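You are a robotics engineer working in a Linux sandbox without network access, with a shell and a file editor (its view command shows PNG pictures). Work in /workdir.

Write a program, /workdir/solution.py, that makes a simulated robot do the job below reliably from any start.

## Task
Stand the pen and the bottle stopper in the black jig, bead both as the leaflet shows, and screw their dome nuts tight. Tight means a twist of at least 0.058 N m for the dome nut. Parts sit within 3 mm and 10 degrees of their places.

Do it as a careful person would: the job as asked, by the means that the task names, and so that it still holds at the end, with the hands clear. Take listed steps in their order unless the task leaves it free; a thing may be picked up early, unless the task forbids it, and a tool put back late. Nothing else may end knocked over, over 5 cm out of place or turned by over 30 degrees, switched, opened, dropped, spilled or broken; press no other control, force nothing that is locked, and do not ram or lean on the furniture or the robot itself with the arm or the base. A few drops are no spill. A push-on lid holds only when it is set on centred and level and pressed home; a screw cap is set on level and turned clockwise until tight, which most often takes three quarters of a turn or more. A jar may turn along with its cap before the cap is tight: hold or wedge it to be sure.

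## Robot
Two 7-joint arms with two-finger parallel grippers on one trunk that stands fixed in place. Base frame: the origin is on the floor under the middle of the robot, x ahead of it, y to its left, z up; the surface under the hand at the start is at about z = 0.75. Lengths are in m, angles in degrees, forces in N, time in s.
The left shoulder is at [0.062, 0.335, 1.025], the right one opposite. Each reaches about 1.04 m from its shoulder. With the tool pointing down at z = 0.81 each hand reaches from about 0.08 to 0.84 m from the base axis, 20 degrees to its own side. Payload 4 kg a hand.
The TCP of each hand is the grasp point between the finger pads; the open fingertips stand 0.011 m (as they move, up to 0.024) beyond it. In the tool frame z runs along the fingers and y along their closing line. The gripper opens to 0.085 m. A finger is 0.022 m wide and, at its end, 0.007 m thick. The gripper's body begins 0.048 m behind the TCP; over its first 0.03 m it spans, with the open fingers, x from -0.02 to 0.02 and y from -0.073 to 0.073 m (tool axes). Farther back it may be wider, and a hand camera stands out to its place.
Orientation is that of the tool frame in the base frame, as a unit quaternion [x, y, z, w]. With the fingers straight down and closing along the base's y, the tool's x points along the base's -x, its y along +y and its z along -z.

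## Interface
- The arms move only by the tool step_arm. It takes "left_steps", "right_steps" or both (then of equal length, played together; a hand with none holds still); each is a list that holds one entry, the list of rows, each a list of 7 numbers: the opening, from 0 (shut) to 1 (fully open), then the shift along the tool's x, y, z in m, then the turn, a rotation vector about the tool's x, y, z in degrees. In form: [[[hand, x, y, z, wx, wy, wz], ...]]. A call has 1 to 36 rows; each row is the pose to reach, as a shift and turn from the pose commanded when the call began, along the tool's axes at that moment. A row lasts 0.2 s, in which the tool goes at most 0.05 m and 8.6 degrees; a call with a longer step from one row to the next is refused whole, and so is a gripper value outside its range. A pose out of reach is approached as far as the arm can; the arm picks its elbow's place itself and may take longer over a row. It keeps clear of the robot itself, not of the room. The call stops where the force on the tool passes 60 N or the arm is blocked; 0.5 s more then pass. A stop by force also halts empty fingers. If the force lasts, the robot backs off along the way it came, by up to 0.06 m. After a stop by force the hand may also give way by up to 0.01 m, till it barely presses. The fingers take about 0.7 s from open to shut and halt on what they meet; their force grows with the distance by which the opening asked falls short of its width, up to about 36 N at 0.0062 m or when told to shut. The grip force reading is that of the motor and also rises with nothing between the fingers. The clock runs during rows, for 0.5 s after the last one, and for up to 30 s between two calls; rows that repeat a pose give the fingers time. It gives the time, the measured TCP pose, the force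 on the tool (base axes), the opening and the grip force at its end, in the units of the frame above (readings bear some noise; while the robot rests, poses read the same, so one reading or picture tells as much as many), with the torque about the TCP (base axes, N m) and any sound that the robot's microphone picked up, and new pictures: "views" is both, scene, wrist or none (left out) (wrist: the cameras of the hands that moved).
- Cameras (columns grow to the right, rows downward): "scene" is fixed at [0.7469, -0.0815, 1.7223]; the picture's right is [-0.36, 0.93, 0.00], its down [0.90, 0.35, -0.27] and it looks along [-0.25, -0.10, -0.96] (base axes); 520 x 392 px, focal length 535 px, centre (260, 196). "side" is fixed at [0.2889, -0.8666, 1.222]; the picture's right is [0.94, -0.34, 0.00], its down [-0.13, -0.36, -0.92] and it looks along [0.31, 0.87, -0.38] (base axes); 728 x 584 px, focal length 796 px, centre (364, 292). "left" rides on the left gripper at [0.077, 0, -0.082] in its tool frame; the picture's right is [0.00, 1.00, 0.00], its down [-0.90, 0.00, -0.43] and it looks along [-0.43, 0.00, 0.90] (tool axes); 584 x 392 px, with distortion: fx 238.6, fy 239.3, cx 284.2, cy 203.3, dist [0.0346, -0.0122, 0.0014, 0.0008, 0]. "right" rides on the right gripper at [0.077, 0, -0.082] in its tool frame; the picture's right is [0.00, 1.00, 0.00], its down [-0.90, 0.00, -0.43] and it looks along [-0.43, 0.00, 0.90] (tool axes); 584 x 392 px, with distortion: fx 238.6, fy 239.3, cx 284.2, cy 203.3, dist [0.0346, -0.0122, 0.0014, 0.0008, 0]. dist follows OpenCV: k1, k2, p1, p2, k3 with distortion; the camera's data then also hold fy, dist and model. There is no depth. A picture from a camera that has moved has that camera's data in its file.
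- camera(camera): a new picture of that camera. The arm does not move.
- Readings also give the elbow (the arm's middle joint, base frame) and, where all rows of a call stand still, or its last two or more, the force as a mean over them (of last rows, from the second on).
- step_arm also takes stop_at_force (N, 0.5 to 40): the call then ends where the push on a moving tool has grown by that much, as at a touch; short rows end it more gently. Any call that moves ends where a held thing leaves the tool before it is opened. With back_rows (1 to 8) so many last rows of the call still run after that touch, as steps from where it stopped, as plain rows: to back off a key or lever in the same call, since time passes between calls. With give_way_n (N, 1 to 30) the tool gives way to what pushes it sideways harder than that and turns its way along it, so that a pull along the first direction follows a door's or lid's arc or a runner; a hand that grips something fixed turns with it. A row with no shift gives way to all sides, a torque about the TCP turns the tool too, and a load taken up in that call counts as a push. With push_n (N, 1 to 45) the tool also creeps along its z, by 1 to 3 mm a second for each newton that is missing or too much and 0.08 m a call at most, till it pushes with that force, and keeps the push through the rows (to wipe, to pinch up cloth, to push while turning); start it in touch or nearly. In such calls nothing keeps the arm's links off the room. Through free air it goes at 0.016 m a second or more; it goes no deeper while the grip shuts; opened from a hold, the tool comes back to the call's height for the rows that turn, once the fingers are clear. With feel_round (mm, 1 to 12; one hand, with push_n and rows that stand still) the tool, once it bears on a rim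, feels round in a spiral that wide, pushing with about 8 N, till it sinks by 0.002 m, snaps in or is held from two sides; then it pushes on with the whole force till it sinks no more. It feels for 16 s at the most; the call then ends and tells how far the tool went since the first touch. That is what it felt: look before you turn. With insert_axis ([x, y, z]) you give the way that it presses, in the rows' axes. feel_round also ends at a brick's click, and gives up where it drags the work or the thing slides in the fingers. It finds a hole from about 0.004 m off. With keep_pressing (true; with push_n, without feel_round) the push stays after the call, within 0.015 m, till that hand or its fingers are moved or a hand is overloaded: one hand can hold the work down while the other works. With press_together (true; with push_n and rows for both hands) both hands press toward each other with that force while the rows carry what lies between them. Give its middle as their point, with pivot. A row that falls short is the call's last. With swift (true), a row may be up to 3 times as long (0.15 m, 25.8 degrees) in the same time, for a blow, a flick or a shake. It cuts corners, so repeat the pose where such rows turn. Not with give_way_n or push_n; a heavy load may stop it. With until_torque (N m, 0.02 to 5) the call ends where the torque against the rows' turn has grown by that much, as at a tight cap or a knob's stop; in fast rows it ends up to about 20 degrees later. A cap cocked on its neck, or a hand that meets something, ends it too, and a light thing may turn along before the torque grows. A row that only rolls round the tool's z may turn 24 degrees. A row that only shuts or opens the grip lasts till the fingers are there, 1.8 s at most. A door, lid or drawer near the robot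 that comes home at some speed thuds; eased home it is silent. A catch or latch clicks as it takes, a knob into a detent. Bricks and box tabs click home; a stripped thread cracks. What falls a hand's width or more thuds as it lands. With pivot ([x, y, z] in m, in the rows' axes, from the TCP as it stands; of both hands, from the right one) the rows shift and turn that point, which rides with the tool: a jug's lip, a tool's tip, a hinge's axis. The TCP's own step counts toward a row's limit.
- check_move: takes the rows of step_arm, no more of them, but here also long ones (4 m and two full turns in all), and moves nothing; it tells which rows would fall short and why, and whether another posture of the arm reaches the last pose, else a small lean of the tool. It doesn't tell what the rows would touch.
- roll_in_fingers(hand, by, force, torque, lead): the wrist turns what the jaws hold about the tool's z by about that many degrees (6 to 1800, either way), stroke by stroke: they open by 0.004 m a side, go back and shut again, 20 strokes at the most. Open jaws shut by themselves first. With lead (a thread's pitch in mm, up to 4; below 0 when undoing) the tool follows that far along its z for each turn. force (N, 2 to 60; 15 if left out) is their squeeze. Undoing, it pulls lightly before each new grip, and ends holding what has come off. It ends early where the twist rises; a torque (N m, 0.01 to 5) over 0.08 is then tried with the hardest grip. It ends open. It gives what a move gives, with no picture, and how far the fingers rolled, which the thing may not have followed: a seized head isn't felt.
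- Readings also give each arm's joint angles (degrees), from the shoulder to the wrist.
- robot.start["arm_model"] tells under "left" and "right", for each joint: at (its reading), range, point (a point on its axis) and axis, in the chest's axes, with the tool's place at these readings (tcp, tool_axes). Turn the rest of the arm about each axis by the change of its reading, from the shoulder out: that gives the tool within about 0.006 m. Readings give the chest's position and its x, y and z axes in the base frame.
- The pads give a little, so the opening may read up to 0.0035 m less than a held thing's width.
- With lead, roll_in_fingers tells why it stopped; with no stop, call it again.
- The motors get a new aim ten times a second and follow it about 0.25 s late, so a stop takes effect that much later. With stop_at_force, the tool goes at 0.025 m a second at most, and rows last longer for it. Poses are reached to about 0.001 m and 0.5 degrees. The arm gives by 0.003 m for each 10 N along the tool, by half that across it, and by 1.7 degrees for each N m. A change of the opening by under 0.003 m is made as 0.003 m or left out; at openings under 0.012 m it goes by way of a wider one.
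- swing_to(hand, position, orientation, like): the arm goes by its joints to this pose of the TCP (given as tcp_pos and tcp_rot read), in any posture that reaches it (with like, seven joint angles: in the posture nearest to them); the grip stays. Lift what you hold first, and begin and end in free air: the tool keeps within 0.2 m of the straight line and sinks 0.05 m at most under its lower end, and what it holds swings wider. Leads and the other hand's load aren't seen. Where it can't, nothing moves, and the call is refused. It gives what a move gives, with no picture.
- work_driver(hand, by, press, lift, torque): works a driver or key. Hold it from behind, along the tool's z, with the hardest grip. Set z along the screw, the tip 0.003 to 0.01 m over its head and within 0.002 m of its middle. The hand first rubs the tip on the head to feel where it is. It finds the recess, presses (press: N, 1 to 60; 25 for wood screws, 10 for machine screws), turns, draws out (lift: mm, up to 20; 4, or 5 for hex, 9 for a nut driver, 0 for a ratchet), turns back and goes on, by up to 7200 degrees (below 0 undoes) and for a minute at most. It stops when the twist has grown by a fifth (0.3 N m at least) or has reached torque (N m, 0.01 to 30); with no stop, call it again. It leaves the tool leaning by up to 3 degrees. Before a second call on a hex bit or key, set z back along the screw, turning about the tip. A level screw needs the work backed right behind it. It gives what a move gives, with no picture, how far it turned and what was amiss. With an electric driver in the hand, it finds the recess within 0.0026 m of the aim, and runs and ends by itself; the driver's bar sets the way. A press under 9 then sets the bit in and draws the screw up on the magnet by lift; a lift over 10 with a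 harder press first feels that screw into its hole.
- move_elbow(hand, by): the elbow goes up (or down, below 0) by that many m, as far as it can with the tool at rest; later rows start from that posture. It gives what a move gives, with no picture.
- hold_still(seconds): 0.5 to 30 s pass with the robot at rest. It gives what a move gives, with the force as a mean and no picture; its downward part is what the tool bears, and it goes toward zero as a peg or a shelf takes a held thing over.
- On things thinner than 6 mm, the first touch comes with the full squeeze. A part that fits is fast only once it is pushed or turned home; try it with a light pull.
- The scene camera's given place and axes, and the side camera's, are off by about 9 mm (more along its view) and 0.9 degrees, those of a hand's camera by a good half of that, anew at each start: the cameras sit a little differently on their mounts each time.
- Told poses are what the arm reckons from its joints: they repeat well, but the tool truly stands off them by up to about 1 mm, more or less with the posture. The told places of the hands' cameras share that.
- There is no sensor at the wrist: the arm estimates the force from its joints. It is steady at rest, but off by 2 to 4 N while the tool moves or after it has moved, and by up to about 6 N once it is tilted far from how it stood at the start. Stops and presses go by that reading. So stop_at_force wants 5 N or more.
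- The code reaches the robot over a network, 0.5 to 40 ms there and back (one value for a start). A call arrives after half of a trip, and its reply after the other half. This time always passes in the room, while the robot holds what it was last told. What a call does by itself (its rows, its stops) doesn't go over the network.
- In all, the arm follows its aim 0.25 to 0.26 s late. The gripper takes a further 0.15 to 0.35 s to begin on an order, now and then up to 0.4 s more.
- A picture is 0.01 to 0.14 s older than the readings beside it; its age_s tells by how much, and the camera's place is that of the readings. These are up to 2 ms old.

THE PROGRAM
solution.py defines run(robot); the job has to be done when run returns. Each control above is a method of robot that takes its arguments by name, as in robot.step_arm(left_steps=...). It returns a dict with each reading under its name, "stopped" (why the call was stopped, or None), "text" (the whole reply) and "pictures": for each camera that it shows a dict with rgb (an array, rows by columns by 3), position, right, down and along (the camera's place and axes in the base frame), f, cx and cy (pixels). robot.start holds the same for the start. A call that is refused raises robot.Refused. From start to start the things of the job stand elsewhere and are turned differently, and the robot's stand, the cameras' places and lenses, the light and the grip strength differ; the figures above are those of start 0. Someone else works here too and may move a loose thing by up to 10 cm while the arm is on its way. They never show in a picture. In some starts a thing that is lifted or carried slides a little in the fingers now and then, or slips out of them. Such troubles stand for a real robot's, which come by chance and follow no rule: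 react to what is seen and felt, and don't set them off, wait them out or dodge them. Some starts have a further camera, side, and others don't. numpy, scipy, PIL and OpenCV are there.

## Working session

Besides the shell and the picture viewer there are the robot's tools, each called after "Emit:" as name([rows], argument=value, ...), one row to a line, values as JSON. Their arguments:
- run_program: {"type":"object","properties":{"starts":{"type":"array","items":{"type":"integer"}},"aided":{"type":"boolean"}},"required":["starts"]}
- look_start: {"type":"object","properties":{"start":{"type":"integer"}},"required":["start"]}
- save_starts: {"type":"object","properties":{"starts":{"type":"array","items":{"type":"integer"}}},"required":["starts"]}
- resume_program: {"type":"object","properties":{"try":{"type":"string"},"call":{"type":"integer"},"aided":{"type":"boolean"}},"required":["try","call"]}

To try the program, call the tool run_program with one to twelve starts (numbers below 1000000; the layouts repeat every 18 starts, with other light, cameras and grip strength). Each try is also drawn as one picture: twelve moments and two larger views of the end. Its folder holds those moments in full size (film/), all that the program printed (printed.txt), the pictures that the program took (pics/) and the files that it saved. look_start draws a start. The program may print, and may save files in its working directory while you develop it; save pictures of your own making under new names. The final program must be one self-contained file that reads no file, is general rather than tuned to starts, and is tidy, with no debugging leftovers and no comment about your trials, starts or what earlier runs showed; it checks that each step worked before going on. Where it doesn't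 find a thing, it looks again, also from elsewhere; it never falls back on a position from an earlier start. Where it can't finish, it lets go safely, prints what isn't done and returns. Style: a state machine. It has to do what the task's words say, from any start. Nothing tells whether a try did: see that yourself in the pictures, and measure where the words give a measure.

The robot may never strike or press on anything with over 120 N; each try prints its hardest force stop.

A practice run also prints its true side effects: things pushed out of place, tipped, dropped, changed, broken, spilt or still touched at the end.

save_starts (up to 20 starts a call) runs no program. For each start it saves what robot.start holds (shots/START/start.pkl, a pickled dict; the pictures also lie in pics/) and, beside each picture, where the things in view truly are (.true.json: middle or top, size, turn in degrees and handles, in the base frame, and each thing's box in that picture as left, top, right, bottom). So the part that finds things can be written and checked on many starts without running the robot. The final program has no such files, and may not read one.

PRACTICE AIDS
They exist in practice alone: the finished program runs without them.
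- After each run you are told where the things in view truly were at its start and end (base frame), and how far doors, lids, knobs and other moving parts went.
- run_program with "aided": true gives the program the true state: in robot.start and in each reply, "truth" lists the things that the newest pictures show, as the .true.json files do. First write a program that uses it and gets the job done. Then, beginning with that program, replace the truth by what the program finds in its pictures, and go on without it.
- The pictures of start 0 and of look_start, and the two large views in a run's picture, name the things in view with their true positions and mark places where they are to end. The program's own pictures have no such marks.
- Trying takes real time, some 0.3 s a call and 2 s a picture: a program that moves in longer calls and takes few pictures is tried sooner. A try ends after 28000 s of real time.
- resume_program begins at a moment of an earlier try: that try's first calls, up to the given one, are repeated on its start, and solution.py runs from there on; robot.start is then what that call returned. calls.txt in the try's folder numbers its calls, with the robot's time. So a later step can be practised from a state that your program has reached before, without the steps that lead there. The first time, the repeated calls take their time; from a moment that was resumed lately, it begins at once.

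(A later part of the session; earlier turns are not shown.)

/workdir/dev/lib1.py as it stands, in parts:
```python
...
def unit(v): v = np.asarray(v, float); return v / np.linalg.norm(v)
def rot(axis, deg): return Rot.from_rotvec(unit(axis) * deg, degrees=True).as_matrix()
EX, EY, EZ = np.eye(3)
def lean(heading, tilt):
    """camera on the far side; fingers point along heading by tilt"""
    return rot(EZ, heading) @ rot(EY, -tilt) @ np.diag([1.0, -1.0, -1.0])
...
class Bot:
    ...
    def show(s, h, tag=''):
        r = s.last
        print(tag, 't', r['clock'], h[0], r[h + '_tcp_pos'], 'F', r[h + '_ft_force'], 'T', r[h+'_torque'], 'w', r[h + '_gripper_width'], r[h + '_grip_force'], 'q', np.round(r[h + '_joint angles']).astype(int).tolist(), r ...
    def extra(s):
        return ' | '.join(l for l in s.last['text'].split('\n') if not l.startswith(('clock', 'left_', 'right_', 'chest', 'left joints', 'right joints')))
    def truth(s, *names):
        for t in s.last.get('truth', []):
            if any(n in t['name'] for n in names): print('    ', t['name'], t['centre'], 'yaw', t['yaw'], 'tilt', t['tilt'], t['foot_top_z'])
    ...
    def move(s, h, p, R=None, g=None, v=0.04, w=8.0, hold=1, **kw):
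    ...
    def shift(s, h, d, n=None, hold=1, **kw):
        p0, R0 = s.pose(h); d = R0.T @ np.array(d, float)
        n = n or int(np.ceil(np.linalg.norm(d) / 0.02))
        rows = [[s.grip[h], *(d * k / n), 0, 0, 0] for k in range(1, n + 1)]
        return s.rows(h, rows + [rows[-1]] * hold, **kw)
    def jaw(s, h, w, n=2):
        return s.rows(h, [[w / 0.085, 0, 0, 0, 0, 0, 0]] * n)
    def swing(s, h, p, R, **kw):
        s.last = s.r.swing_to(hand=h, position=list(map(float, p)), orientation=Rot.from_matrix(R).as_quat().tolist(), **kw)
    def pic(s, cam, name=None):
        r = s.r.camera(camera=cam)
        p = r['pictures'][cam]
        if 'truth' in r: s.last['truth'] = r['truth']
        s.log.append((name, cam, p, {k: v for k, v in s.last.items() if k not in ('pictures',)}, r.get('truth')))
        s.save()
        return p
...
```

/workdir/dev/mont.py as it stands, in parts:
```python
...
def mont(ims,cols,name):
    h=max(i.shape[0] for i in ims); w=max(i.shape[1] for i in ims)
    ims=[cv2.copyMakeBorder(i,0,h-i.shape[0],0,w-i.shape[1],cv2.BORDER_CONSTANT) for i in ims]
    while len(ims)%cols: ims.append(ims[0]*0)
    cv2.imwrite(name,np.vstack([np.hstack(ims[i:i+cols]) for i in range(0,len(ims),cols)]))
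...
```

View /workdir/v/a.png

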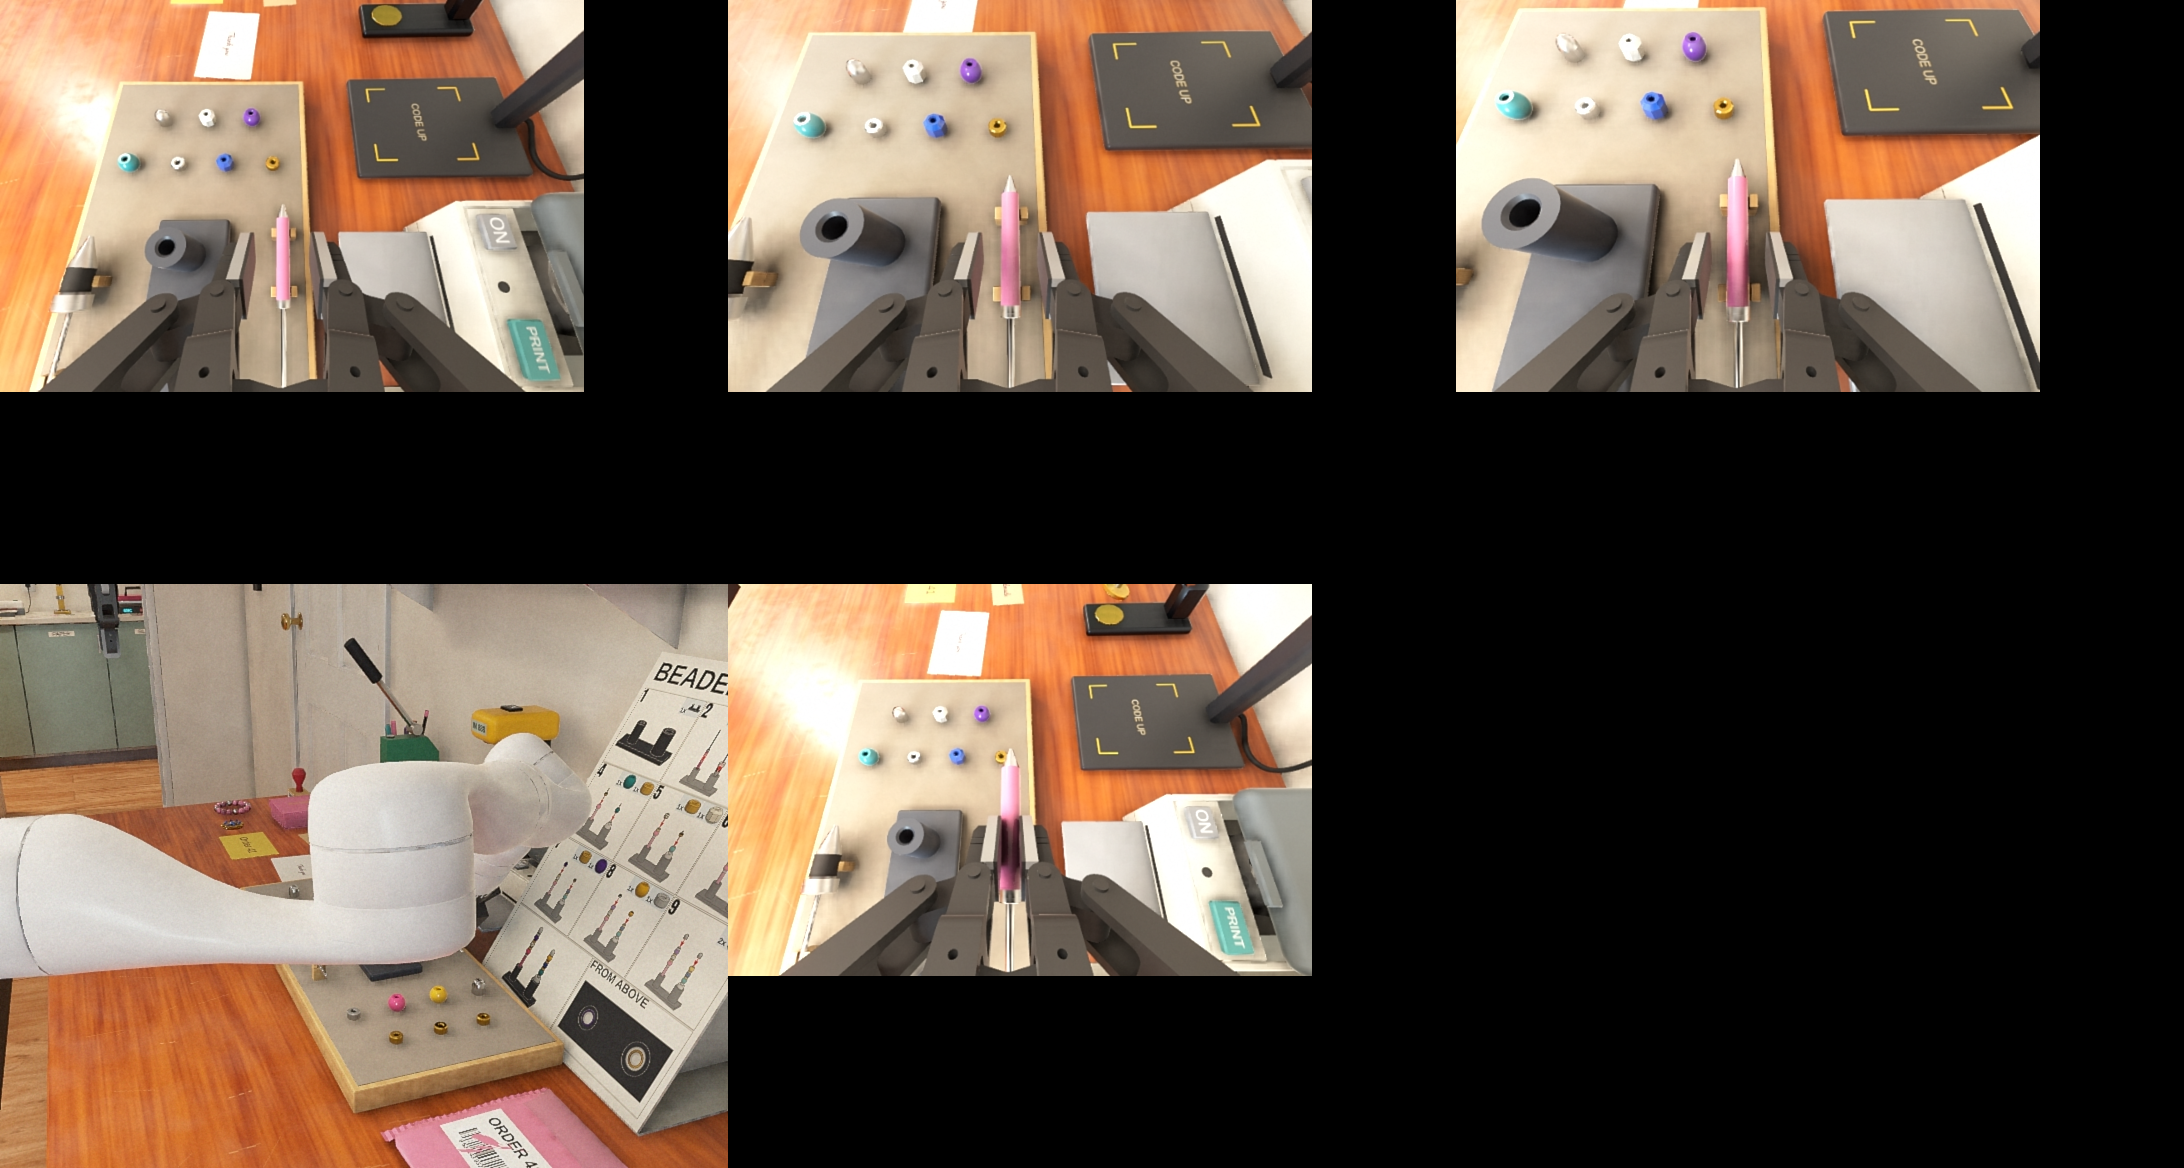

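```bash
cd /workdir; sed -i 's/r\[.stopped.\] or .., s.extra())/s.extra()[:260])/' dev/lib1.py; cat > dev/e2.py <<'E'
def run(robot):
    b = Bot(robot); h='right'
    b.move('left', [0.35, 0.35, 1.10])
    b.swing(h, [0.5,-0.25,0.98], lean(15,0)); b.show(h,'swing')
    for name,g,d,sock,fromtip,depth,op in (('pen',[0.676,-0.036,0.794],0.010,[0.5955,-0.028,0.83],0.051,0.033,0.03),('stopper',[0.512,-0.066,0.794],0.009,[0.5955,-0.1125,0.834],0.054,0.037,0.045)):
        R0 = lean(90,45)
        b.move(h,[0.55,-0.15,1.0],lean(45,30),g=op); 
        G = np.array([-0.011+d*0.707,0,0.0235-d*0.707])
        p = np.array(g) - R0@G
        b.move(h,p+[0,0,0.1],R0); b.show(h,'over'); 
        b.move(h,p+[0,0,0.02],R0)
        b.move(h,p,R0,v=0.005,stop_at_force=8); b.show(h,'at'); b.pic(h)
        b.jaw(h,0); b.show(h,'grip'); b.truth(name)
        b.shift(h,[0,0,0.02]); b.shift(h,[0,0,0.16]); b.show(h,'lift'); b.pic(h); b.truth(name)
        R1 = rot(EZ,90+(45 if name=='pen' else 30)) @ rot(EX,-90) @ R0
        p1 = np.array(sock)+[0,0,fromtip]-R1@G
        b.move(h,p1+[0,0,0.08],R1); b.show(h,'turned'); b.truth(name)
        b.move(h,p1+[0,0,0.004],R1); b.show(h,'over sock'); b.pic(h); b.pic('side'); b.truth(name)
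        for k in range(2):
            b.shift(h,[0,0,-(depth+0.004)/2],n=10,stop_at_force=10); b.show(h,'in'); b.truth(name)
        b.jaw(h,op,n=4); b.show(h,'open'); b.truth(name); b.pic(h)
        if name=='pen':
            b.shift(h,[0,0,0.02]); b.jaw(h,0); b.show(h,'regrip'); b.truth(name)
            b.shift(h,[0,0,-0.018],n=15,stop_at_force=15); b.show(h,'push'); b.truth(name)
            b.jaw(h,op,n=4); b.show(h,'open'); b.truth(name); b.pic(h)
        b.shift(h,-R1[:,2]*0.07); b.shift(h,[0,0,0.12]); b.pic(h); b.truth(name)
    b.pic('side')
E
cat dev/lib1.py dev/e2.py > solution.py
```

```text
(no output)
```

Emit:
run_program(starts=[0], aided=true)

```text
start 0: the program ran to its end; ended at 70 s after 51 calls; force stops 0; side effects: none; picture: runs/006_start0/film.png
truly, at the start (base frame, m): pen blank middle [0.676, -0.065, 0.794], turned 0.0 degrees; round pink bead middle [0.57, -0.205, 0.783], turned -90.0 degrees; gold spacer middle [0.666, 0.065, 0.78], turned -90.0 degrees; faceted white bead middle [0.595, 0.12, 0.783], turned -90.0 degrees; gold spacer middle [0.547, -0.26, 0.78], turned -90.0 degrees; round purple bead middle [0.643, 0.12, 0.783], turned -90.0 degrees; silver spacer middle [0.522, -0.205, 0.78], turned -90.0 degrees; bottle stopper middle [0.512, -0.078, 0.794], turned -177.0 degrees; silver spacer middle [0.57, 0.065, 0.78], turned -90.0 degrees; round teal bead middle [0.522, 0.065, 0.783], turned -90.0 degrees; gold spacer middle [0.595, -0.26, 0.78], turned -90.0 degrees; faceted blue bead middle [0.618, 0.065, 0.783], turned -90.0 degrees; gold spacer middle [0.643, -0.26, 0.78], turned -90.0 degrees; round yellow bead middle [0.618, -0.205, 0.783], turned -90.0 degrees; dome nut middle [0.547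, 0.12, 0.784], turned -90.0 degrees; dome nut middle [0.666, -0.205, 0.784], turned -90.0 degrees
truly, at the end (base frame, m): pen blank middle [0.595, -0.028, 0.866], turned 57.0 degrees; round pink bead middle [0.57, -0.205, 0.783], turned -90.0 degrees; gold spacer middle [0.666, 0.065, 0.78], turned -90.0 degrees; faceted white bead middle [0.595, 0.12, 0.783], turned -90.0 degrees; gold spacer middle [0.547, -0.26, 0.78], turned -90.0 degrees; round purple bead middle [0.643, 0.12, 0.783], turned -90.0 degrees; silver spacer middle [0.522, -0.205, 0.78], turned -90.0 degrees; bottle stopper middle [0.512, -0.078, 0.794], turned -180.0 degrees; silver spacer middle [0.57, 0.065, 0.78], turned -90.0 degrees; round teal bead middle [0.522, 0.065, 0.783], turned -90.0 degrees; gold spacer middle [0.595, -0.26, 0.78], turned -90.0 degrees; faceted blue bead middle [0.618, 0.065, 0.783], turned -90.0 degrees; gold spacer middle [0.643, -0.26, 0.78], turned -90.0 degrees; round yellow bead middle [0.618, -0.205, 0.783], turned -90.0 degrees; dome nut middle [0.547, 0.12, 0.784], turned -90.0 degrees; dome nut middle [0.666, -0.205, 0.784], turned -90.0 degrees
[0.5875, -0.0382, 0.8769] F [-1.6, 2.2, 2.4] T [-0.29, -0.04, -0.11] w 0.0301 0.1 q [-23, 65, -76, 114, 117, 40, 112] 
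     pen blank [0.595, -0.028, 0.866] yaw 57.0 tilt 1 [0.786, 0.946]
     pen blank [0.595, -0.028, 0.866] yaw 57.0 tilt 1 [0.786, 0.946]
over t 49.2 r [0.5519, -0.0877, 1.0371] F [0.3, 1.7, 2.0] T [-0.33, -0.16, -0.06] w 0.0448 0.0 q [-29, 76, -120, 108, 91, 76, 175] right hand out of reach, approached as far as the arm can: row 1 (row 1: joint 7 at its end (1 is at the shoulder); short by 0.005 m and 7.0 degrees)
at t 52.8 r [0.5519, -0.0878, 1.0369] F [0.2, 1.7, 1.9] T [-0.33, -0.17, -0.08] w 0.0448 0.0 q [-29, 76, -120, 108, 91, 76, 175] right hand out of reach, approached as far as the arm can: row 1 (row 1: joint 7 at its end (1 is at the shoulder); short by 0.005 m and 4.0 degrees)
grip t 54.5 r [0.5519, -0.0878, 1.0369] F [0.2, 1.6, 1.9] T [-0.31, -0.17, -0.06] w 0.0 28.9 q [-29, 76, -120, 108, 91, 76, 175] 
     bottle stopper [0.512, -0.078, 0.794] yaw -180.0 tilt 90 [0.781, 0.807]
lift t 56.0 r [0.5532, -0.0905, 1.054] F [-0.1, 2.5, 1.1] T [-0.17, -0.11, -0.16] w 0.0 29.0 q [-27, 77, -125, 106, 91, 82, 176] right hand out of reach, approached as far as the arm can: row 1 (row 1: joint 7 at its end (1 is at the shoulder); short by 0.012 m and 1.0 degrees)
     bottle stopper [0.512, -0.078, 0.794] yaw -180.0 tilt 90 [0.781, 0.807]
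turned t 57.9 r [0.5824, -0.1198, 0.9765] F [-0.2, 2.3, 2.6] T [-0.44, 0.1, -0.3] w 0.0 29.0 q [-26, 81, -114, 117, 110, 86, 119] 
     bottle stopper [0.512, -0.078, 0.794] yaw -180.0 tilt 90 [0.781, 0.807]
over sock t 59.0 r [0.5821, -0.1199, 0.9004] F [-0.3, 2.2, 1.9] T [-0.28, -0.05, -0.13] w 0.0 28.8 q [-27, 89, -107, 122, 121, 84, 116] 
     bottle stopper [0.512, -0.078, 0.794] yaw -180.0 tilt 90 [0.781, 0.807]
in t 61.8 r [0.5818, -0.1199, 0.8803] F [-0.3, 1.9, 1.4] T [-0.28, -0.07, -0.16] w 0.0 29.4 q [-27, 91, -105, 123, 124, 84, 116] 
     bottle stopper [0.512, -0.078, 0.794] yaw -180.0 tilt 90 [0.781, 0.807]
in t 64.5 r [0.5824, -0.1201, 0.8602] F [0.4, 2.6, 1.9] T [-0.41, 0.21, -0.04] w 0.0 28.8 q [-27, 93, -102, 124, 127, 82, 115] 
     bottle stopper [0.512, -0.078, 0.794] yaw -180.0 tilt 90 [0.781, 0.807]
open t 66.4 r [0.5823, -0.1199, 0.8599] F [0.1, 2.1, 1.8] T [-0.34, 0.16, -0.16] w 0.0448 0.1 q [-27, 93, -102, 124, 127, 82, 115] 
     bottle stopper [0.512, -0.078, 0.794] yaw -180.0 tilt 90 [0.781, 0.807]
     bottle stopper [0.512, -0.078, 0.794] yaw -180.0 tilt 90 [0.781, 0.807]
```

```bash
cd /workdir; cat > dev/last.py <<'E'
import sys,glob,os; sys.path.insert(0,'/workdir/dev')
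from mont import *
d=sorted(glob.glob('/workdir/runs/*'))[-1]; print(d)
print(''.join(l[:330].rstrip('\n')+'\n' for l in open(d+'/printed.txt')))
if os.path.exists(d+'/log.pkl'):
    L=pickle.load(open(d+'/log.pkl','rb'))
    ims=[]
    for l in L:
        im=l[2]['rgb'][:,:,::-1]
        if im.shape[1]>600: im=im[130:522,100:684]
        ims.append(im)
    if ims: mont(ims,3,'/workdir/v/a.png')
E
python3 dev/last.py
```

```text
/workdir/runs/006_start0
swing t 11.4 r [0.5002, -0.2499, 0.9797] F [0.8, 0.2, 1.2] T [-0.06, 0.1, -0.1] w 0.0851 0.0 q [-21, 30, -48, 90, 23, 70, -16] 
over t 15.4 r [0.6759, -0.0437, 0.9092] F [0.5, 0.6, 1.3] T [-0.24, -0.01, 0.13] w 0.0296 0.0 q [-19, 75, -77, 62, 31, 59, 62] 
at t 18.2 r [0.6757, -0.0458, 0.8083] F [1.3, 1.6, 2.5] T [-0.49, 0.12, 0.13] w 0.0296 0.0 q [-19, 83, -74, 64, 36, 52, 65] 
grip t 19.8 r [0.6767, -0.0454, 0.8093] F [0.9, 1.7, 2.1] T [-0.48, 0.01, 0.1] w 0.0109 35.8 q [-19, 83, -74, 64, 36, 53, 65] 
     pen blank [0.677, -0.065, 0.794] yaw 0.0 tilt 90 [0.788, 0.8]
lift t 23.4 r [0.676, -0.0454, 0.9892] F [0.2, 0.7, -0.3] T [-0.07, -0.05, 0.16] w 0.0109 36.0 q [-17, 69, -79, 56, 29, 68, 59] 
     pen blank [0.676, -0.065, 0.974] yaw 0.0 tilt 90 [0.968, 0.98]
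turned t 28.0 r [0.5852, -0.0387, 0.9694] F [0.5, 1.5, 2.4] T [-0.4, 0.17, -0.2] w 0.0109 35.8 q [-26, 54, -82, 109, 94, 38, 127] 
     pen blank [0.597, -0.028, 0.989] yaw 51.0 tilt 1 [0.909, 1.068]
over sock t 29.3 r [0.5858, -0.0381, 0.8942] F [-0.2, 2.0, 3.5] T [-0.32, 0.09, 0.06] w 0.0109 35.8 q [-23, 63, -77, 113, 112, 39, 114] 
     pen blank [0.597, -0.027, 0.913] yaw 52.0 tilt 0 [0.834, 0.993]
in t 32.0 r [0.5846, -0.0383, 0.875] F [-3.7, 0.4, 5.5] T [-0.5, 0.26, 0.0] w 0.0109 35.9 q [-23, 65, -76, 114, 116, 39, 112] 
     pen blank [0.596, -0.027, 0.894] yaw 52.0 tilt 1 [0.814, 0.974]
in t 34.8 r [0.5843, -0.0383, 0.8568] F [-3.9, 0.2, 5.0] T [-0.52, 0.15, -0.17] w 0.0109 35.8 q [-22, 67, -74, 115, 121, 40, 110] 
     pen blank [0.596, -0.027, 0.876] yaw 52.0 tilt 1 [0.796, 0.956]
open t 36.5 r [0.5861, -0.0378, 0.8566] F [-0.9, 1.6, 3.4] T [-0.45, -0.12, -0.13] w 0.0296 0.1 q [-22, 67, -74, 114, 120, 40, 110] 
     pen blank [0.595, -0.028, 0.866] yaw 57.0 tilt 0 [0.786, 0.945]
regrip t 38.9 r [0.5857, -0.038, 0.8771] F [-2.6, 3.3, 2.0] T [0.05, 0.08, -0.06] w 0.0109 36.2 q [-23, 65, -76, 114, 117, 40, 112] 
     pen blank [0.596, -0.028, 0.866] yaw 58.0 tilt 1 [0.786, 0.946]
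push t 41.3 r [0.5861, -0.0379, 0.877] F [-3.6, 2.9, 3.5] T [-0.09, 0.16, -0.08] w 0.0109 35.8 q [-23, 65, -76, 114, 116, 39, 113] stopped in row 9 (right hand): the force on the tool changed by as much as was asked; the commanded pose now lies on the row's line, as far along as the tool got
     pen blank [0.596, -0.028, 0.866] yaw 58.0 tilt 1 [0.786, 0.946]
open t 43.0 r [0.5875, -0.0382, 0.8769] F [-1.6, 2.2, 2.4] T [-0.29, -0.04, -0.11] w 0.0301 0.1 q [-23, 65, -76, 114, 117, 40, 112] 
     pen blank [0.595, -0.028, 0.866] yaw 57.0 tilt 1 [0.786, 0.946]
     pen blank [0.595, -0.028, 0.866] yaw 57.0 tilt 1 [0.786, 0.946]
over t 49.2 r [0.5519, -0.0877, 1.0371] F [0.3, 1.7, 2.0] T [-0.33, -0.16, -0.06] w 0.0448 0.0 q [-29, 76, -120, 108, 91, 76, 175] right hand out of reach, approached as far as the arm can: row 1 (row 1: joint 7 at its end (1 is at the shoulder); short by 0.005 m and 7.0 degrees)
at t 52.8 r [0.5519, -0.0878, 1.0369] F [0.2, 1.7, 1.9] T [-0.33, -0.17, -0.08] w 0.0448 0.0 q [-29, 76, -120, 108, 91, 76, 175] right hand out of reach, approached as far as the arm can: row 1 (row 1: joint 7 at its end (1 is at the shoulder); short by 0.005 m and 4.0 degrees)
grip t 54.5 r [0.5519, -0.0878, 1.0369] F [0.2, 1.6, 1.9] T [-0.31, -0.17, -0.06] w 0.0 28.9 q [-29, 76, -120, 108, 91, 76, 175] 
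     bottle stopper [0.512, -0.078, 0.794] yaw -180.0 tilt 90 [0.781, 0.807]
lift t 56.0 r [0.5532, -0.0905, 1.054] F [-0.1, 2.5, 1.1] T [-0.17, -0.11, -0.16] w 0.0 29.0 q [-27, 77, -125, 106, 91, 82, 176] right hand out of reach, approached as far as the arm can: row 1 (row 1: joint 7 at its end (1 is at the shoulder); short by 0.012 m and 1.0 degrees)
     bottle stopper [0.512, -0.078, 0.794] yaw -180.0 tilt 90 [0.781, 0.807]
turned t 57.9 r [0.5824, -0.1198, 0.9765] F [-0.2, 2.3, 2.6] T [-0.44, 0.1, -0.3] w 0.0 29.0 q [-26, 81, -114, 117, 110, 86, 119] 
     bottle stopper [0.512, -0.078, 0.794] yaw -180.0 tilt 90 [0.781, 0.807]
over sock t 59.0 r [0.5821, -0.1199, 0.9004] F [-0.3, 2.2, 1.9] T [-0.28, -0.05, -0.13] w 0.0 28.8 q [-27, 89, -107, 122, 121, 84, 116] 
     bottle stopper [0.512, -0.078, 0.794] yaw -180.0 tilt 90 [0.781, 0.807]
in t 61.8 r [0.5818, -0.1199, 0.8803] F [-0.3, 1.9, 1.4] T [-0.28, -0.07, -0.16] w 0.0 29.4 q [-27, 91, -105, 123, 124, 84, 116] 
     bottle stopper [0.512, -0.078, 0.794] yaw -180.0 tilt 90 [0.781, 0.807]
in t 64.5 r [0.5824, -0.1201, 0.8602] F [0.4, 2.6, 1.9] T [-0.41, 0.21, -0.04] w 0.0 28.8 q [-27, 93, -102, 124, 127, 82, 115] 
     bottle stopper [0.512, -0.078, 0.794] yaw -180.0 tilt 90 [0.781, 0.807]
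open t 66.4 r [0.5823, -0.1199, 0.8599] F [0.1, 2.1, 1.8] T [-0.34, 0.16, -0.16] w 0.0448 0.1 q [-27, 93, -102, 124, 127, 82, 115] 
     bottle stopper [0.512, -0.078, 0.794] yaw -180.0 tilt 90 [0.781, 0.807]
     bottle stopper [0.512, -0.078, 0.794] yaw -180.0 tilt 90 [0.781, 0.807]
```

View /workdir/v/a.png

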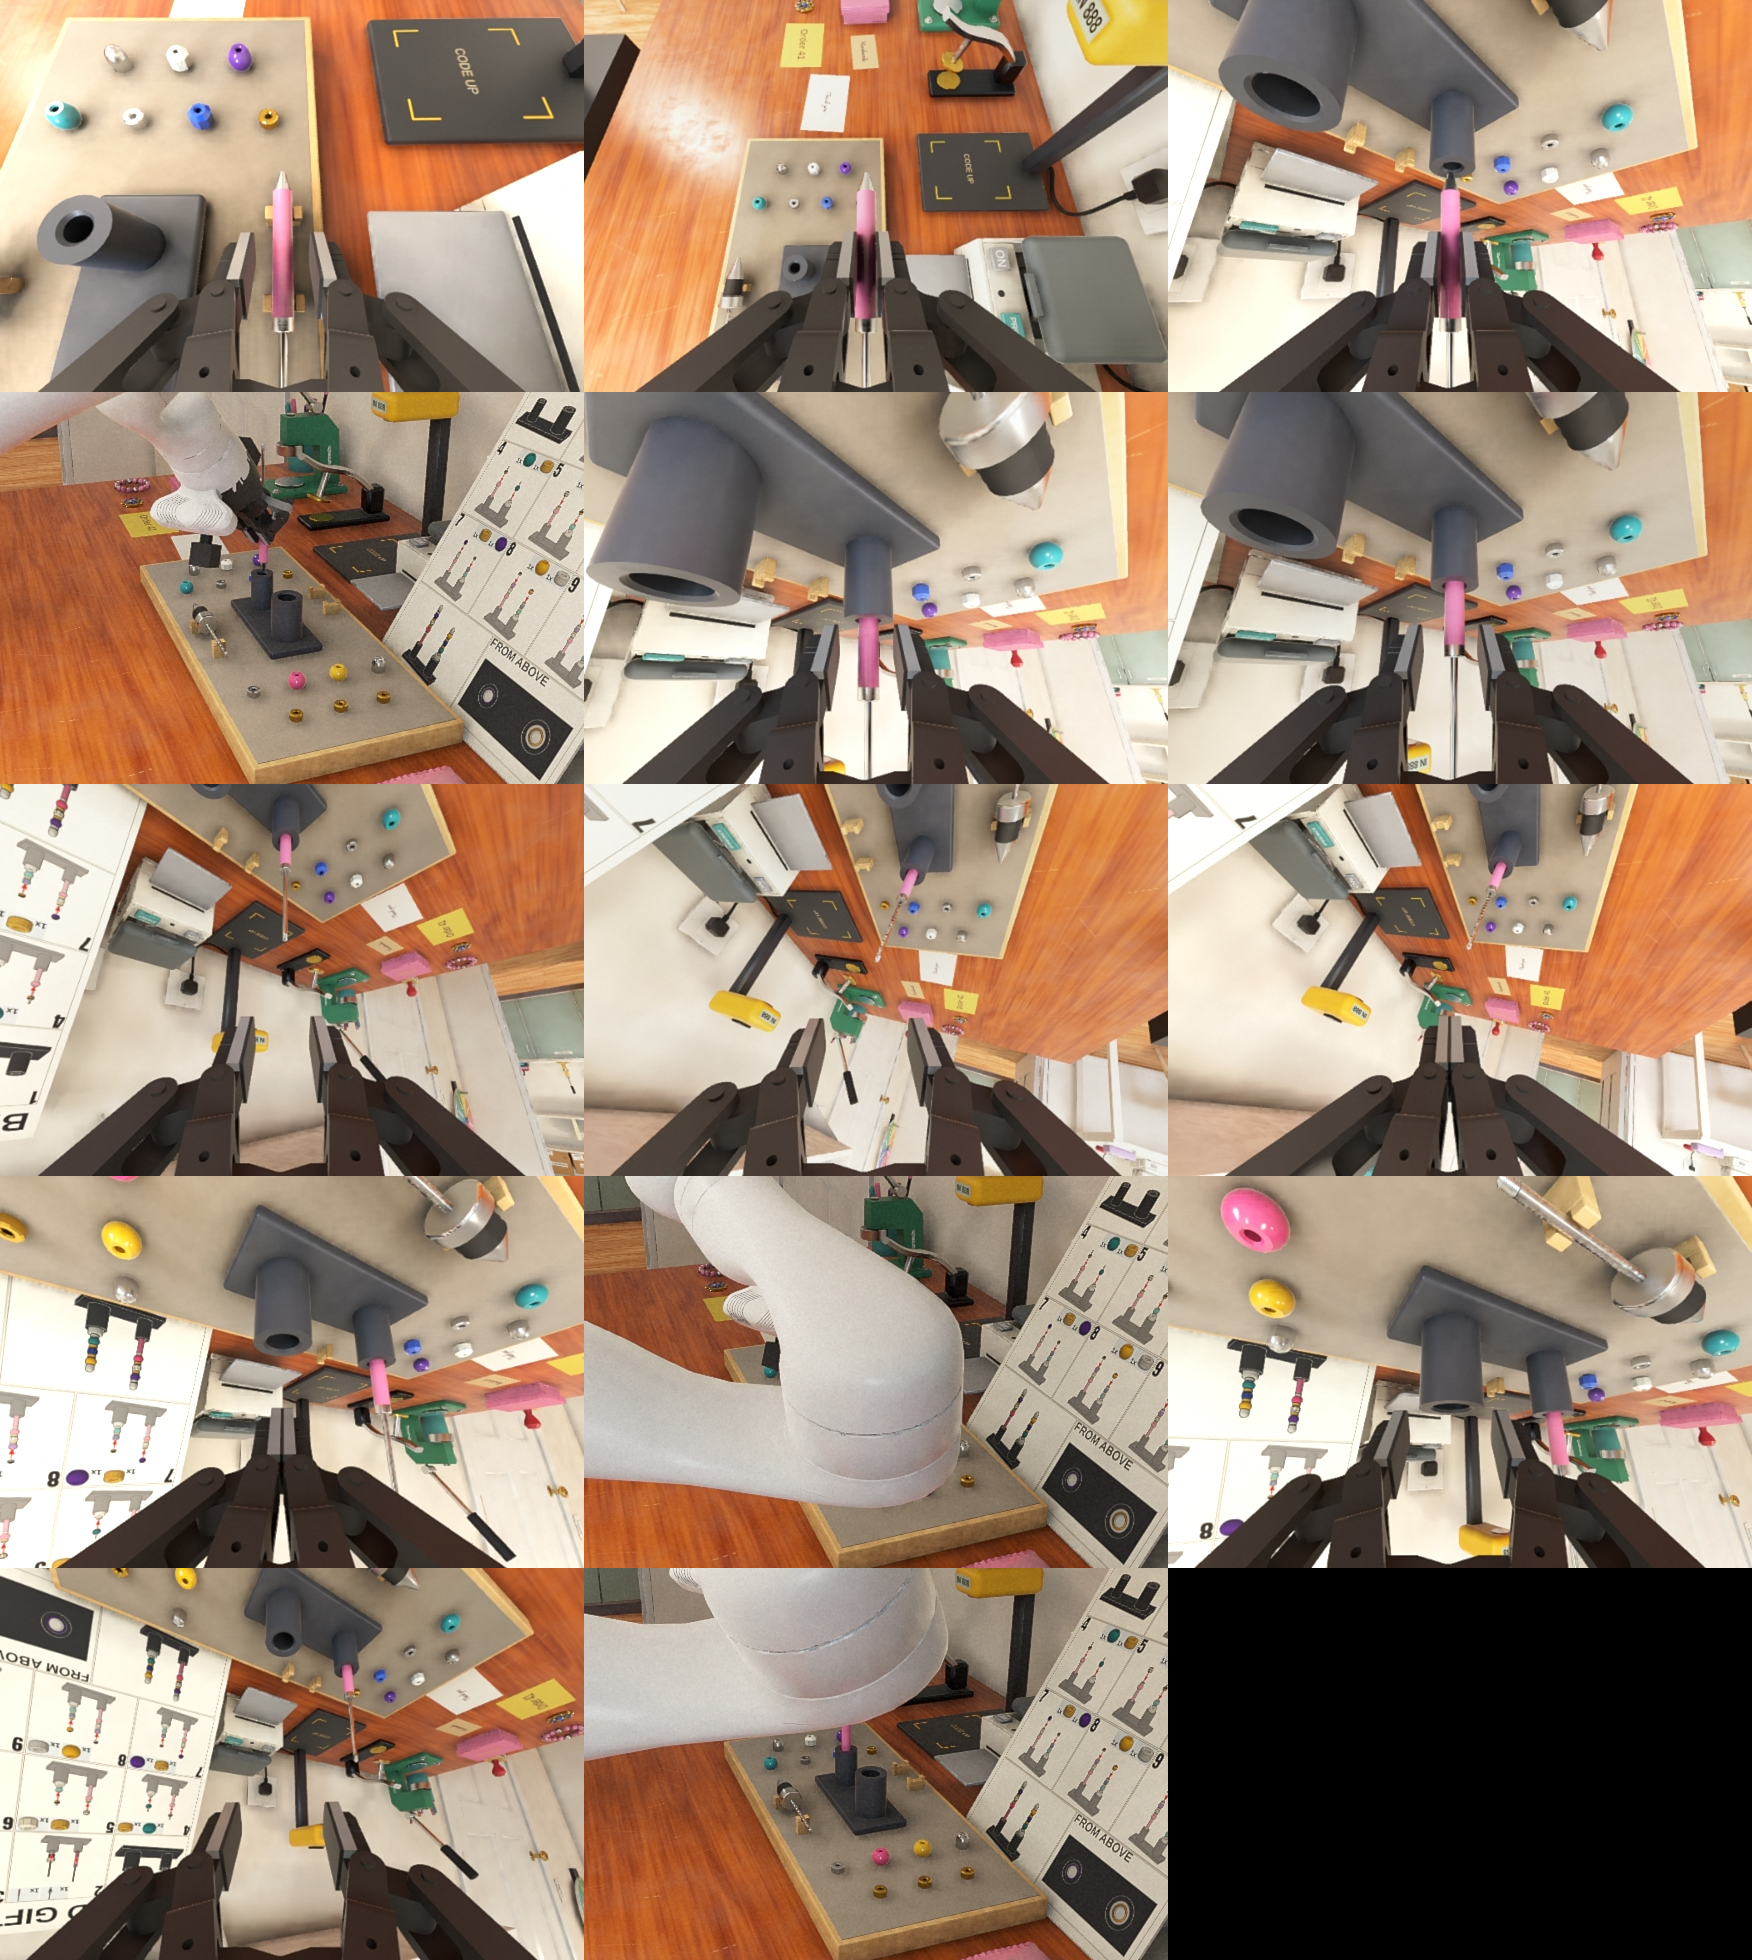

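```bash
cd /workdir; cat > dev/kin.py <<'E'
import numpy as np, pickle
from scipy.spatial.transform import Rotation as Rot
def rodr(a, t):
    K = np.array([[0, -a[2], a[1]], [a[2], 0, -a[0]], [-a[1], a[0], 0]])
    return np.eye(3) + np.sin(t) * K + (1 - np.cos(t)) * K @ K
class Chain:
    def __init__(s, start, h):
        m = start['arm_model'][h]; A = np.array(start['chest axes'], float).T; c = np.array(start['chest position'])
        s.q0 = np.array(m['at']); s.lim = np.array(m['range'])
        s.pt = np.array(m['point']) @ A.T + c; s.ax = np.array(m['axis']) @ A.T; s.ax /= np.linalg.norm(s.ax, axis=1)[:, None]
        s.tcp = A @ np.array(m['tcp']) + c; s.R = A @ np.array(m['tool_axes']).T
    def fk(s, q):
        R = np.eye(3); t = np.zeros(3); P = []; Z = []
        for p, a, d in zip(s.pt, s.ax, np.radians(np.asarray(q) - s.q0)):
            P.append(R @ p + t); Z.append(R @ a)
            M = rodr(a, d); t = t + R @ (p - M @ p); R = R @ M
        return R @ s.tcp + t, R @ s.R, np.array(P), np.array(Z)
    def ik(s, p, R, q, it=30):
        q = np.array(q, float)
        for _ in range(it):
            x, M, P, Z = s.fk(q)
            e = np.r_[p - x, Rot.from_matrix(R @ M.T).as_rotvec()]
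            if np.abs(e).max() < 1e-4: break
            J = np.vstack([np.cross(Z, x - P).T, Z.T])
            q += np.degrees(J.T @ np.linalg.solve(J @ J.T + 1e-5 * np.eye(6), e))
        return q
E
python3 - <<'E'
import sys; sys.path.insert(0,'dev')
from kin import *
np.set_printoptions(suppress=True,precision=4,linewidth=150)
st=pickle.load(open('shots/0/start.pkl','rb'))
for h in ('left','right'):
    c=Chain(st,h); x,R,P,Z=c.fk(np.zeros(7)); print(h,x,'\n',P,'\n',Z,'\n',R)
L=pickle.load(open('runs/006_start0/log.pkl','rb'))
prev=None
for l in L:
    r=l[3]; q=np.array(r['right_joint angles']); x,R,P,Z=c.fk(q)
    p=np.array(r['right_tcp_pos']); M=Rot.from_quat(r['right_tcp_rot']).as_matrix()
    s=''
    if prev is not None:
        qq=prev[0]; rv=Rot.from_matrix(prev[2].T@M).as_rotvec()
        for k in np.linspace(0,1,30): qq=c.ik(prev[1]+(p-prev[1])*k,prev[2]@Rot.from_rotvec(rv*k).as_matrix(),qq)
        s=(qq-q).round(0)
    print((x-p)*1000,q,s); prev=(q,p,M)
E
```

```text
left [0.0598 0.3288 2.0692] 
 [[0.0599 0.3301 0.8962]
 [0.0599 0.3354 1.0246]
 [0.0599 0.3418 1.235 ]
 [0.0599 0.3355 1.4454]
 [0.0599 0.3291 1.6538]
 [0.0599 0.329  1.7597]
 [0.0599 0.3288 1.9271]] 
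 [[ 0.      0.     -1.    ]
 [-0.0001  1.      0.    ]
 [-0.0001 -0.      1.    ]
 [ 0.      1.     -0.    ]
 [-0.0001  0.0001  1.    ]
 [ 0.0001  1.     -0.0001]
 [-0.0002  0.0001  1.    ]] 
 [[-1.      0.     -0.0002]
 [-0.     -1.      0.0001]
 [-0.0002  0.0001  1.    ]]
right [ 0.0599 -0.3286  2.0693] 
 [[ 0.0599 -0.3299  0.8962]
 [ 0.0599 -0.3353  1.0246]
 [ 0.0599 -0.3417  1.235 ]
 [ 0.0598 -0.3353  1.4454]
 [ 0.0598 -0.3289  1.6539]
 [ 0.0599 -0.3288  1.7598]
 [ 0.0599 -0.3286  1.9272]] 
 [[ 0.      0.      1.    ]
 [ 0.      1.      0.    ]
 [ 0.      0.     -1.    ]
 [ 0.      1.      0.0001]
 [ 0.      0.0001 -1.    ]
 [ 0.0001  1.      0.0001]
 [ 0.      0.     -1.    ]] 
 [[-1.     -0.0002 -0.    ]
 [ 0.0002 -1.     -0.    ]
 [-0.     -0.      1.    ]]
[-0.2938  0.2974 -0.6833] [-19.1  82.9 -73.8  64.4  35.7  52.5  65. ] 
[ 0.3232 -0.763  -0.8002] [-17.3  68.6 -79.1  55.9  29.   67.5  59.4] [ 0.  0. -0. -0.  0.  0. -0.]
[0.1369 0.397  0.0254] [-23.   62.6 -76.8 113.4 112.5  39.  114.5] [ 1. -4.  5. -0.  0. -5. -3.]
[0.1369 0.397  0.0254] [-23.   62.6 -76.8 113.4 112.5  39.  114.5] [-0. -0.  0. -0. -0. -0.  0.]
[ 0.1864  0.0619 -0.3297] [-21.9  67.3 -74.2 114.4 120.4  40.2 110.2] [-0.  0. -1. -0. -0.  0.  1.]
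[ 0.2221 -0.3993 -0.3413] [-22.6  65.  -75.7 113.9 116.6  39.7 112.1] [ 0. -0.  0. -0.  0. -1. -0.]
[-0.3389  0.3766 -0.4025] [-36.6  47.7 -94.6 109.5  76.4  41.8 139.6] [ 0.  1. -1. -0.  1.  1. -0.]
[ 0.2442  0.2707 -0.4418] [ -29.4   76.  -120.1  108.3   91.    76.2  175. ] [ -9. -19.  19.  -0. -16. -28.   5.]
[-0.2083  0.4296  0.0539] [ -27.3   76.9 -124.6  106.1   91.    81.9  175.6] [-2. -3.  3. -0. -2. -4.  0.]
[-0.2984  0.2863 -0.1205] [ -26.7   88.7 -106.7  122.2  120.8   83.9  115.9] [ 1.  2. -2. -0.  1.  3.  2.]
[-0.2984  0.2863 -0.1205] [ -26.7   88.7 -106.7  122.2  120.8   83.9  115.9] [-0.  0. -0. -0. -0. -0.  0.]
[-0.2839  0.389  -0.5377] [ -27.2   93.  -101.9  123.7  126.9   82.3  114.8] [-0.  0. -1. -0. -0.  0.  1.]
[ 0.0504  0.113  -0.0731] [ -30.4   74.1 -122.5  119.8  100.2   89.   117.2] [-0. -0.  0.  0. -0. -1. -0.]
[ 0.0504  0.113  -0.0731] [ -30.4   74.1 -122.5  119.8  100.2   89.   117.2] [-0.  0. -0.  0. -0. -0.  0.]
```

```bash
cd /workdir; cat > dev/lib2.py <<'E'
def rodr(a, t):
    K = np.array([[0, -a[2], a[1]], [a[2], 0, -a[0]], [-a[1], a[0], 0]])
    return np.eye(3) + np.sin(t) * K + (1 - np.cos(t)) * K @ K
class Chain:
    def __init__(s, start, h):
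        m = start['arm_model'][h]; A = np.array(start['chest axes'], float).T; c = np.array(start['chest position'])
        s.side = 1 if h == 'left' else -1
        s.q0 = np.array(m['at']); s.lim = np.array(m['range'])
        s.pt = np.array(m['point']) @ A.T + c; s.ax = np.array(m['axis']) @ A.T; s.ax /= np.linalg.norm(s.ax, axis=1)[:, None]
        s.tcp = A @ np.array(m['tcp']) + c; s.R = A @ np.array(m['tool_axes']).T
        x, s.R0, P, Z = s.fk(np.zeros(7)); s.sign = np.sign(Z.sum(1)); s.S = P[1]
        s.L = np.diff([P[1, 2], P[3, 2], P[5, 2], x[2]])
    def fk(s, q):
        R = np.eye(3); t = np.zeros(3); P = []; Z = []
        for p, a, d in zip(s.pt, s.ax, np.radians(np.asarray(q) - s.q0)):
            P.append(R @ p + t); Z.append(R @ a)
            M = rodr(a, d); t = t + R @ (p - M @ p); R = R @ M
        return R @ s.tcp + t, R @ s.R, np.array(P), np.array(Z)
    def ik(s, p, R, q, it=30):
        q = np.array(q, float)
        for _ in range(it):
            x, M, P, Z = s.fk(q)
            e = np.r_[p - x, Rot.from_matrix(R @ M.T).as_rotvec()]
            if np.abs(e).max() < 1e-4: return q
            J = np.vstack([np.cross(Z, x - P).T, Z.T])
            q += np.degrees(J.T @ np.linalg.solve(J @ J.T + 1e-5 * np.eye(6), e))
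    def solve(s, p, R, swivel=35, flip=1):
        d = p - s.L[2] * R[:, 2] - s.S; n = np.linalg.norm(d); d = d / n
        a = (s.L[0] ** 2 - s.L[1] ** 2 + n * n) / (2 * n)
        if a >= s.L[0]: return None
        up = rot(d, -s.side * swivel) @ unit(EZ - d * d[2])
        u = (a * d + np.sqrt(s.L[0] ** 2 - a * a) * up) / s.L[0]; f = unit(n * d - s.L[0] * u)
        q = [np.arctan2(u[1], u[0]), np.arccos(u[2])]
        M = rodr(EZ, q[0]) @ rodr(EY, q[1]); f = M.T @ f
        q += [np.arctan2(f[1], f[0]), np.arccos(f[2])]
        W = (M @ rodr(EZ, q[2]) @ rodr(EY, q[3])).T @ R @ s.R0.T
        q += [np.arctan2(flip * W[1, 2], flip * W[0, 2]), flip * np.arccos(W[2, 2]), np.arctan2(flip * W[2, 1], -flip * W[2, 0])]
        return s.ik(p, R, np.degrees(q) * s.sign)
def goto(b, h, p, R, swivel=35, flip=1):
    q = Chain(b.r.start, h).solve(np.array(p, float), R, swivel, flip)
    t = b.last['clock']
    b.swing(h, p, R, like=q.tolist()); print('  swing', h[0], q.round().astype(int).tolist(), (np.array(b.last[h + '_joint angles']) - q).round(1).tolist(), round(b.last['clock'] - t, 1), b.extra()[:200])
def things(b, name):
    return [t for t in b.last['truth'] if name in t['name']]
E
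python3 - <<'E'
exec(open('dev/lib1.py').read()); exec(open('dev/lib2.py').read())
np.set_printoptions(suppress=True,precision=0,linewidth=150)
st=pickle.load(open('shots/0/start.pkl','rb'))
c=Chain(st,'right'); print(c.L*1000,c.sign)
R0=lean(90,45)
for p in ([0.676,-0.045,0.81],[0.512,-0.075,0.81]):
  for sw in (0,20,40,60): print('pick',p,sw,c.solve(np.array(p),R0,sw))
for hd in (0,20,45,70):
  for sw in (-20,0,20,40): print('place',hd,sw,[c.solve(np.array([0.59,-0.12,0.86]),rot(EZ,90+hd)@rot(EX,-90)@R0,sw,f) for f in (1,-1)])
E
```

```text
[421. 314. 309.] [ 1.  1. -1.  1. -1.  1. -1.]
pick [0.676, -0.045, 0.81] 0 [  6.  62.   0.  66. -54.  60. 116.]
pick [0.676, -0.045, 0.81] 20 [ -4.  64. -22.  65. -32.  52. 105.]
pick [0.676, -0.045, 0.81] 40 [-12.  70. -43.  65.  -6.  48.  90.]
pick [0.676, -0.045, 0.81] 60 [-17.  78. -63.  64.  21.  49.  73.]
pick [0.512, -0.075, 0.81] 0 [  5.  48.   0. 105. -69.  49. 143.]
pick [0.512, -0.075, 0.81] 20 [-12.  51. -26. 105. -49.  34. 130.]
pick [0.512, -0.075, 0.81] 40 [-25.  60. -48. 104. -12.  24.  97.]
pick [0.512, -0.075, 0.81] 60 [-32.  72. -66. 104.  35.  28.  56.]
place 0 -20 [array([ 56.,  39.,  31., 121., 153.,  14.,  -9.]), array([ 56.,  39.,  31., 121., -27., -14., 171.])]
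place 0 0 [array([ 34.,  36.,  -0., 120., 122.,  28.,  30.]), array([  34.,   36.,   -0.,  120.,  -58.,  -28., -150.])]
place 0 20 [array([ 12.,  41., -31., 119., 115.,  45.,  45.]), array([  12.,   41.,  -31.,  119.,  -65.,  -45., -135.])]
place 0 40 [array([ -2.,  51., -55., 119., 115.,  62.,  55.]), array([  -2.,   51.,  -55.,  119.,  -65.,  -62., -125.])]
place 20 -20 [array([  46.,   38.,   33.,  125., -149.,   29.,  -41.]), array([ 46.,  38.,  33., 125.,  31., -28., 139.])]
place 20 0 [array([ 22.,  34.,  -1., 124., 175.,  24.,   3.]), array([  22.,   34.,   -1.,  124.,   -5.,  -24., -177.])]
place 20 20 [array([ -1.,  40., -33., 124., 144.,  31.,  43.]), array([  -1.,   40.,  -33.,  124.,  -36.,  -31., -137.])]
place 20 40 [array([-15.,  51., -57., 123., 130.,  45.,  66.]), array([ -15.,   51.,  -57.,  123.,  -49.,  -45., -114.])]
place 45 -20 [array([  31.,   39.,   32.,  120., -112.,   46.,  -45.]), array([ 31.,  39.,  32., 120.,  68., -46., 135.])]
place 45 0 [array([   8.,   36.,    0.,  119., -117.,   29.,  -32.]), array([  8.,  36.,  -0., 119.,  63., -28., 148.])]
place 45 20 [array([ -14.,   41.,  -32.,  118., -147.,   13.,    6.]), array([ -14.,   41.,  -32.,  118.,   33.,  -13., -174.])]
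place 45 40 [array([-28.,  52., -55., 118., 138.,  15.,  89.]), array([-28.,  52., -55., 118., -42., -16., -91.])]
place 70 -20 [array([ 20.,  44.,  29., 105., -85.,  61., -45.]), array([ 20.,  44.,  29., 105.,  95., -61., 134.])]
place 70 0 [array([  1.,  42.,   0., 104., -74.,  44., -49.]), array([  1.,  42.,   0., 104., 106., -44., 130.])]
place 70 20 [array([-18.,  46., -28., 104., -54.,  28., -63.]), array([-18.,  46., -28., 104., 126., -28., 117.])]
place 70 40 [array([ -31.,   55.,  -52.,  103.,   -6.,   18., -103.]), array([-31.,  55., -52., 103., 174., -18.,  76.])]
```

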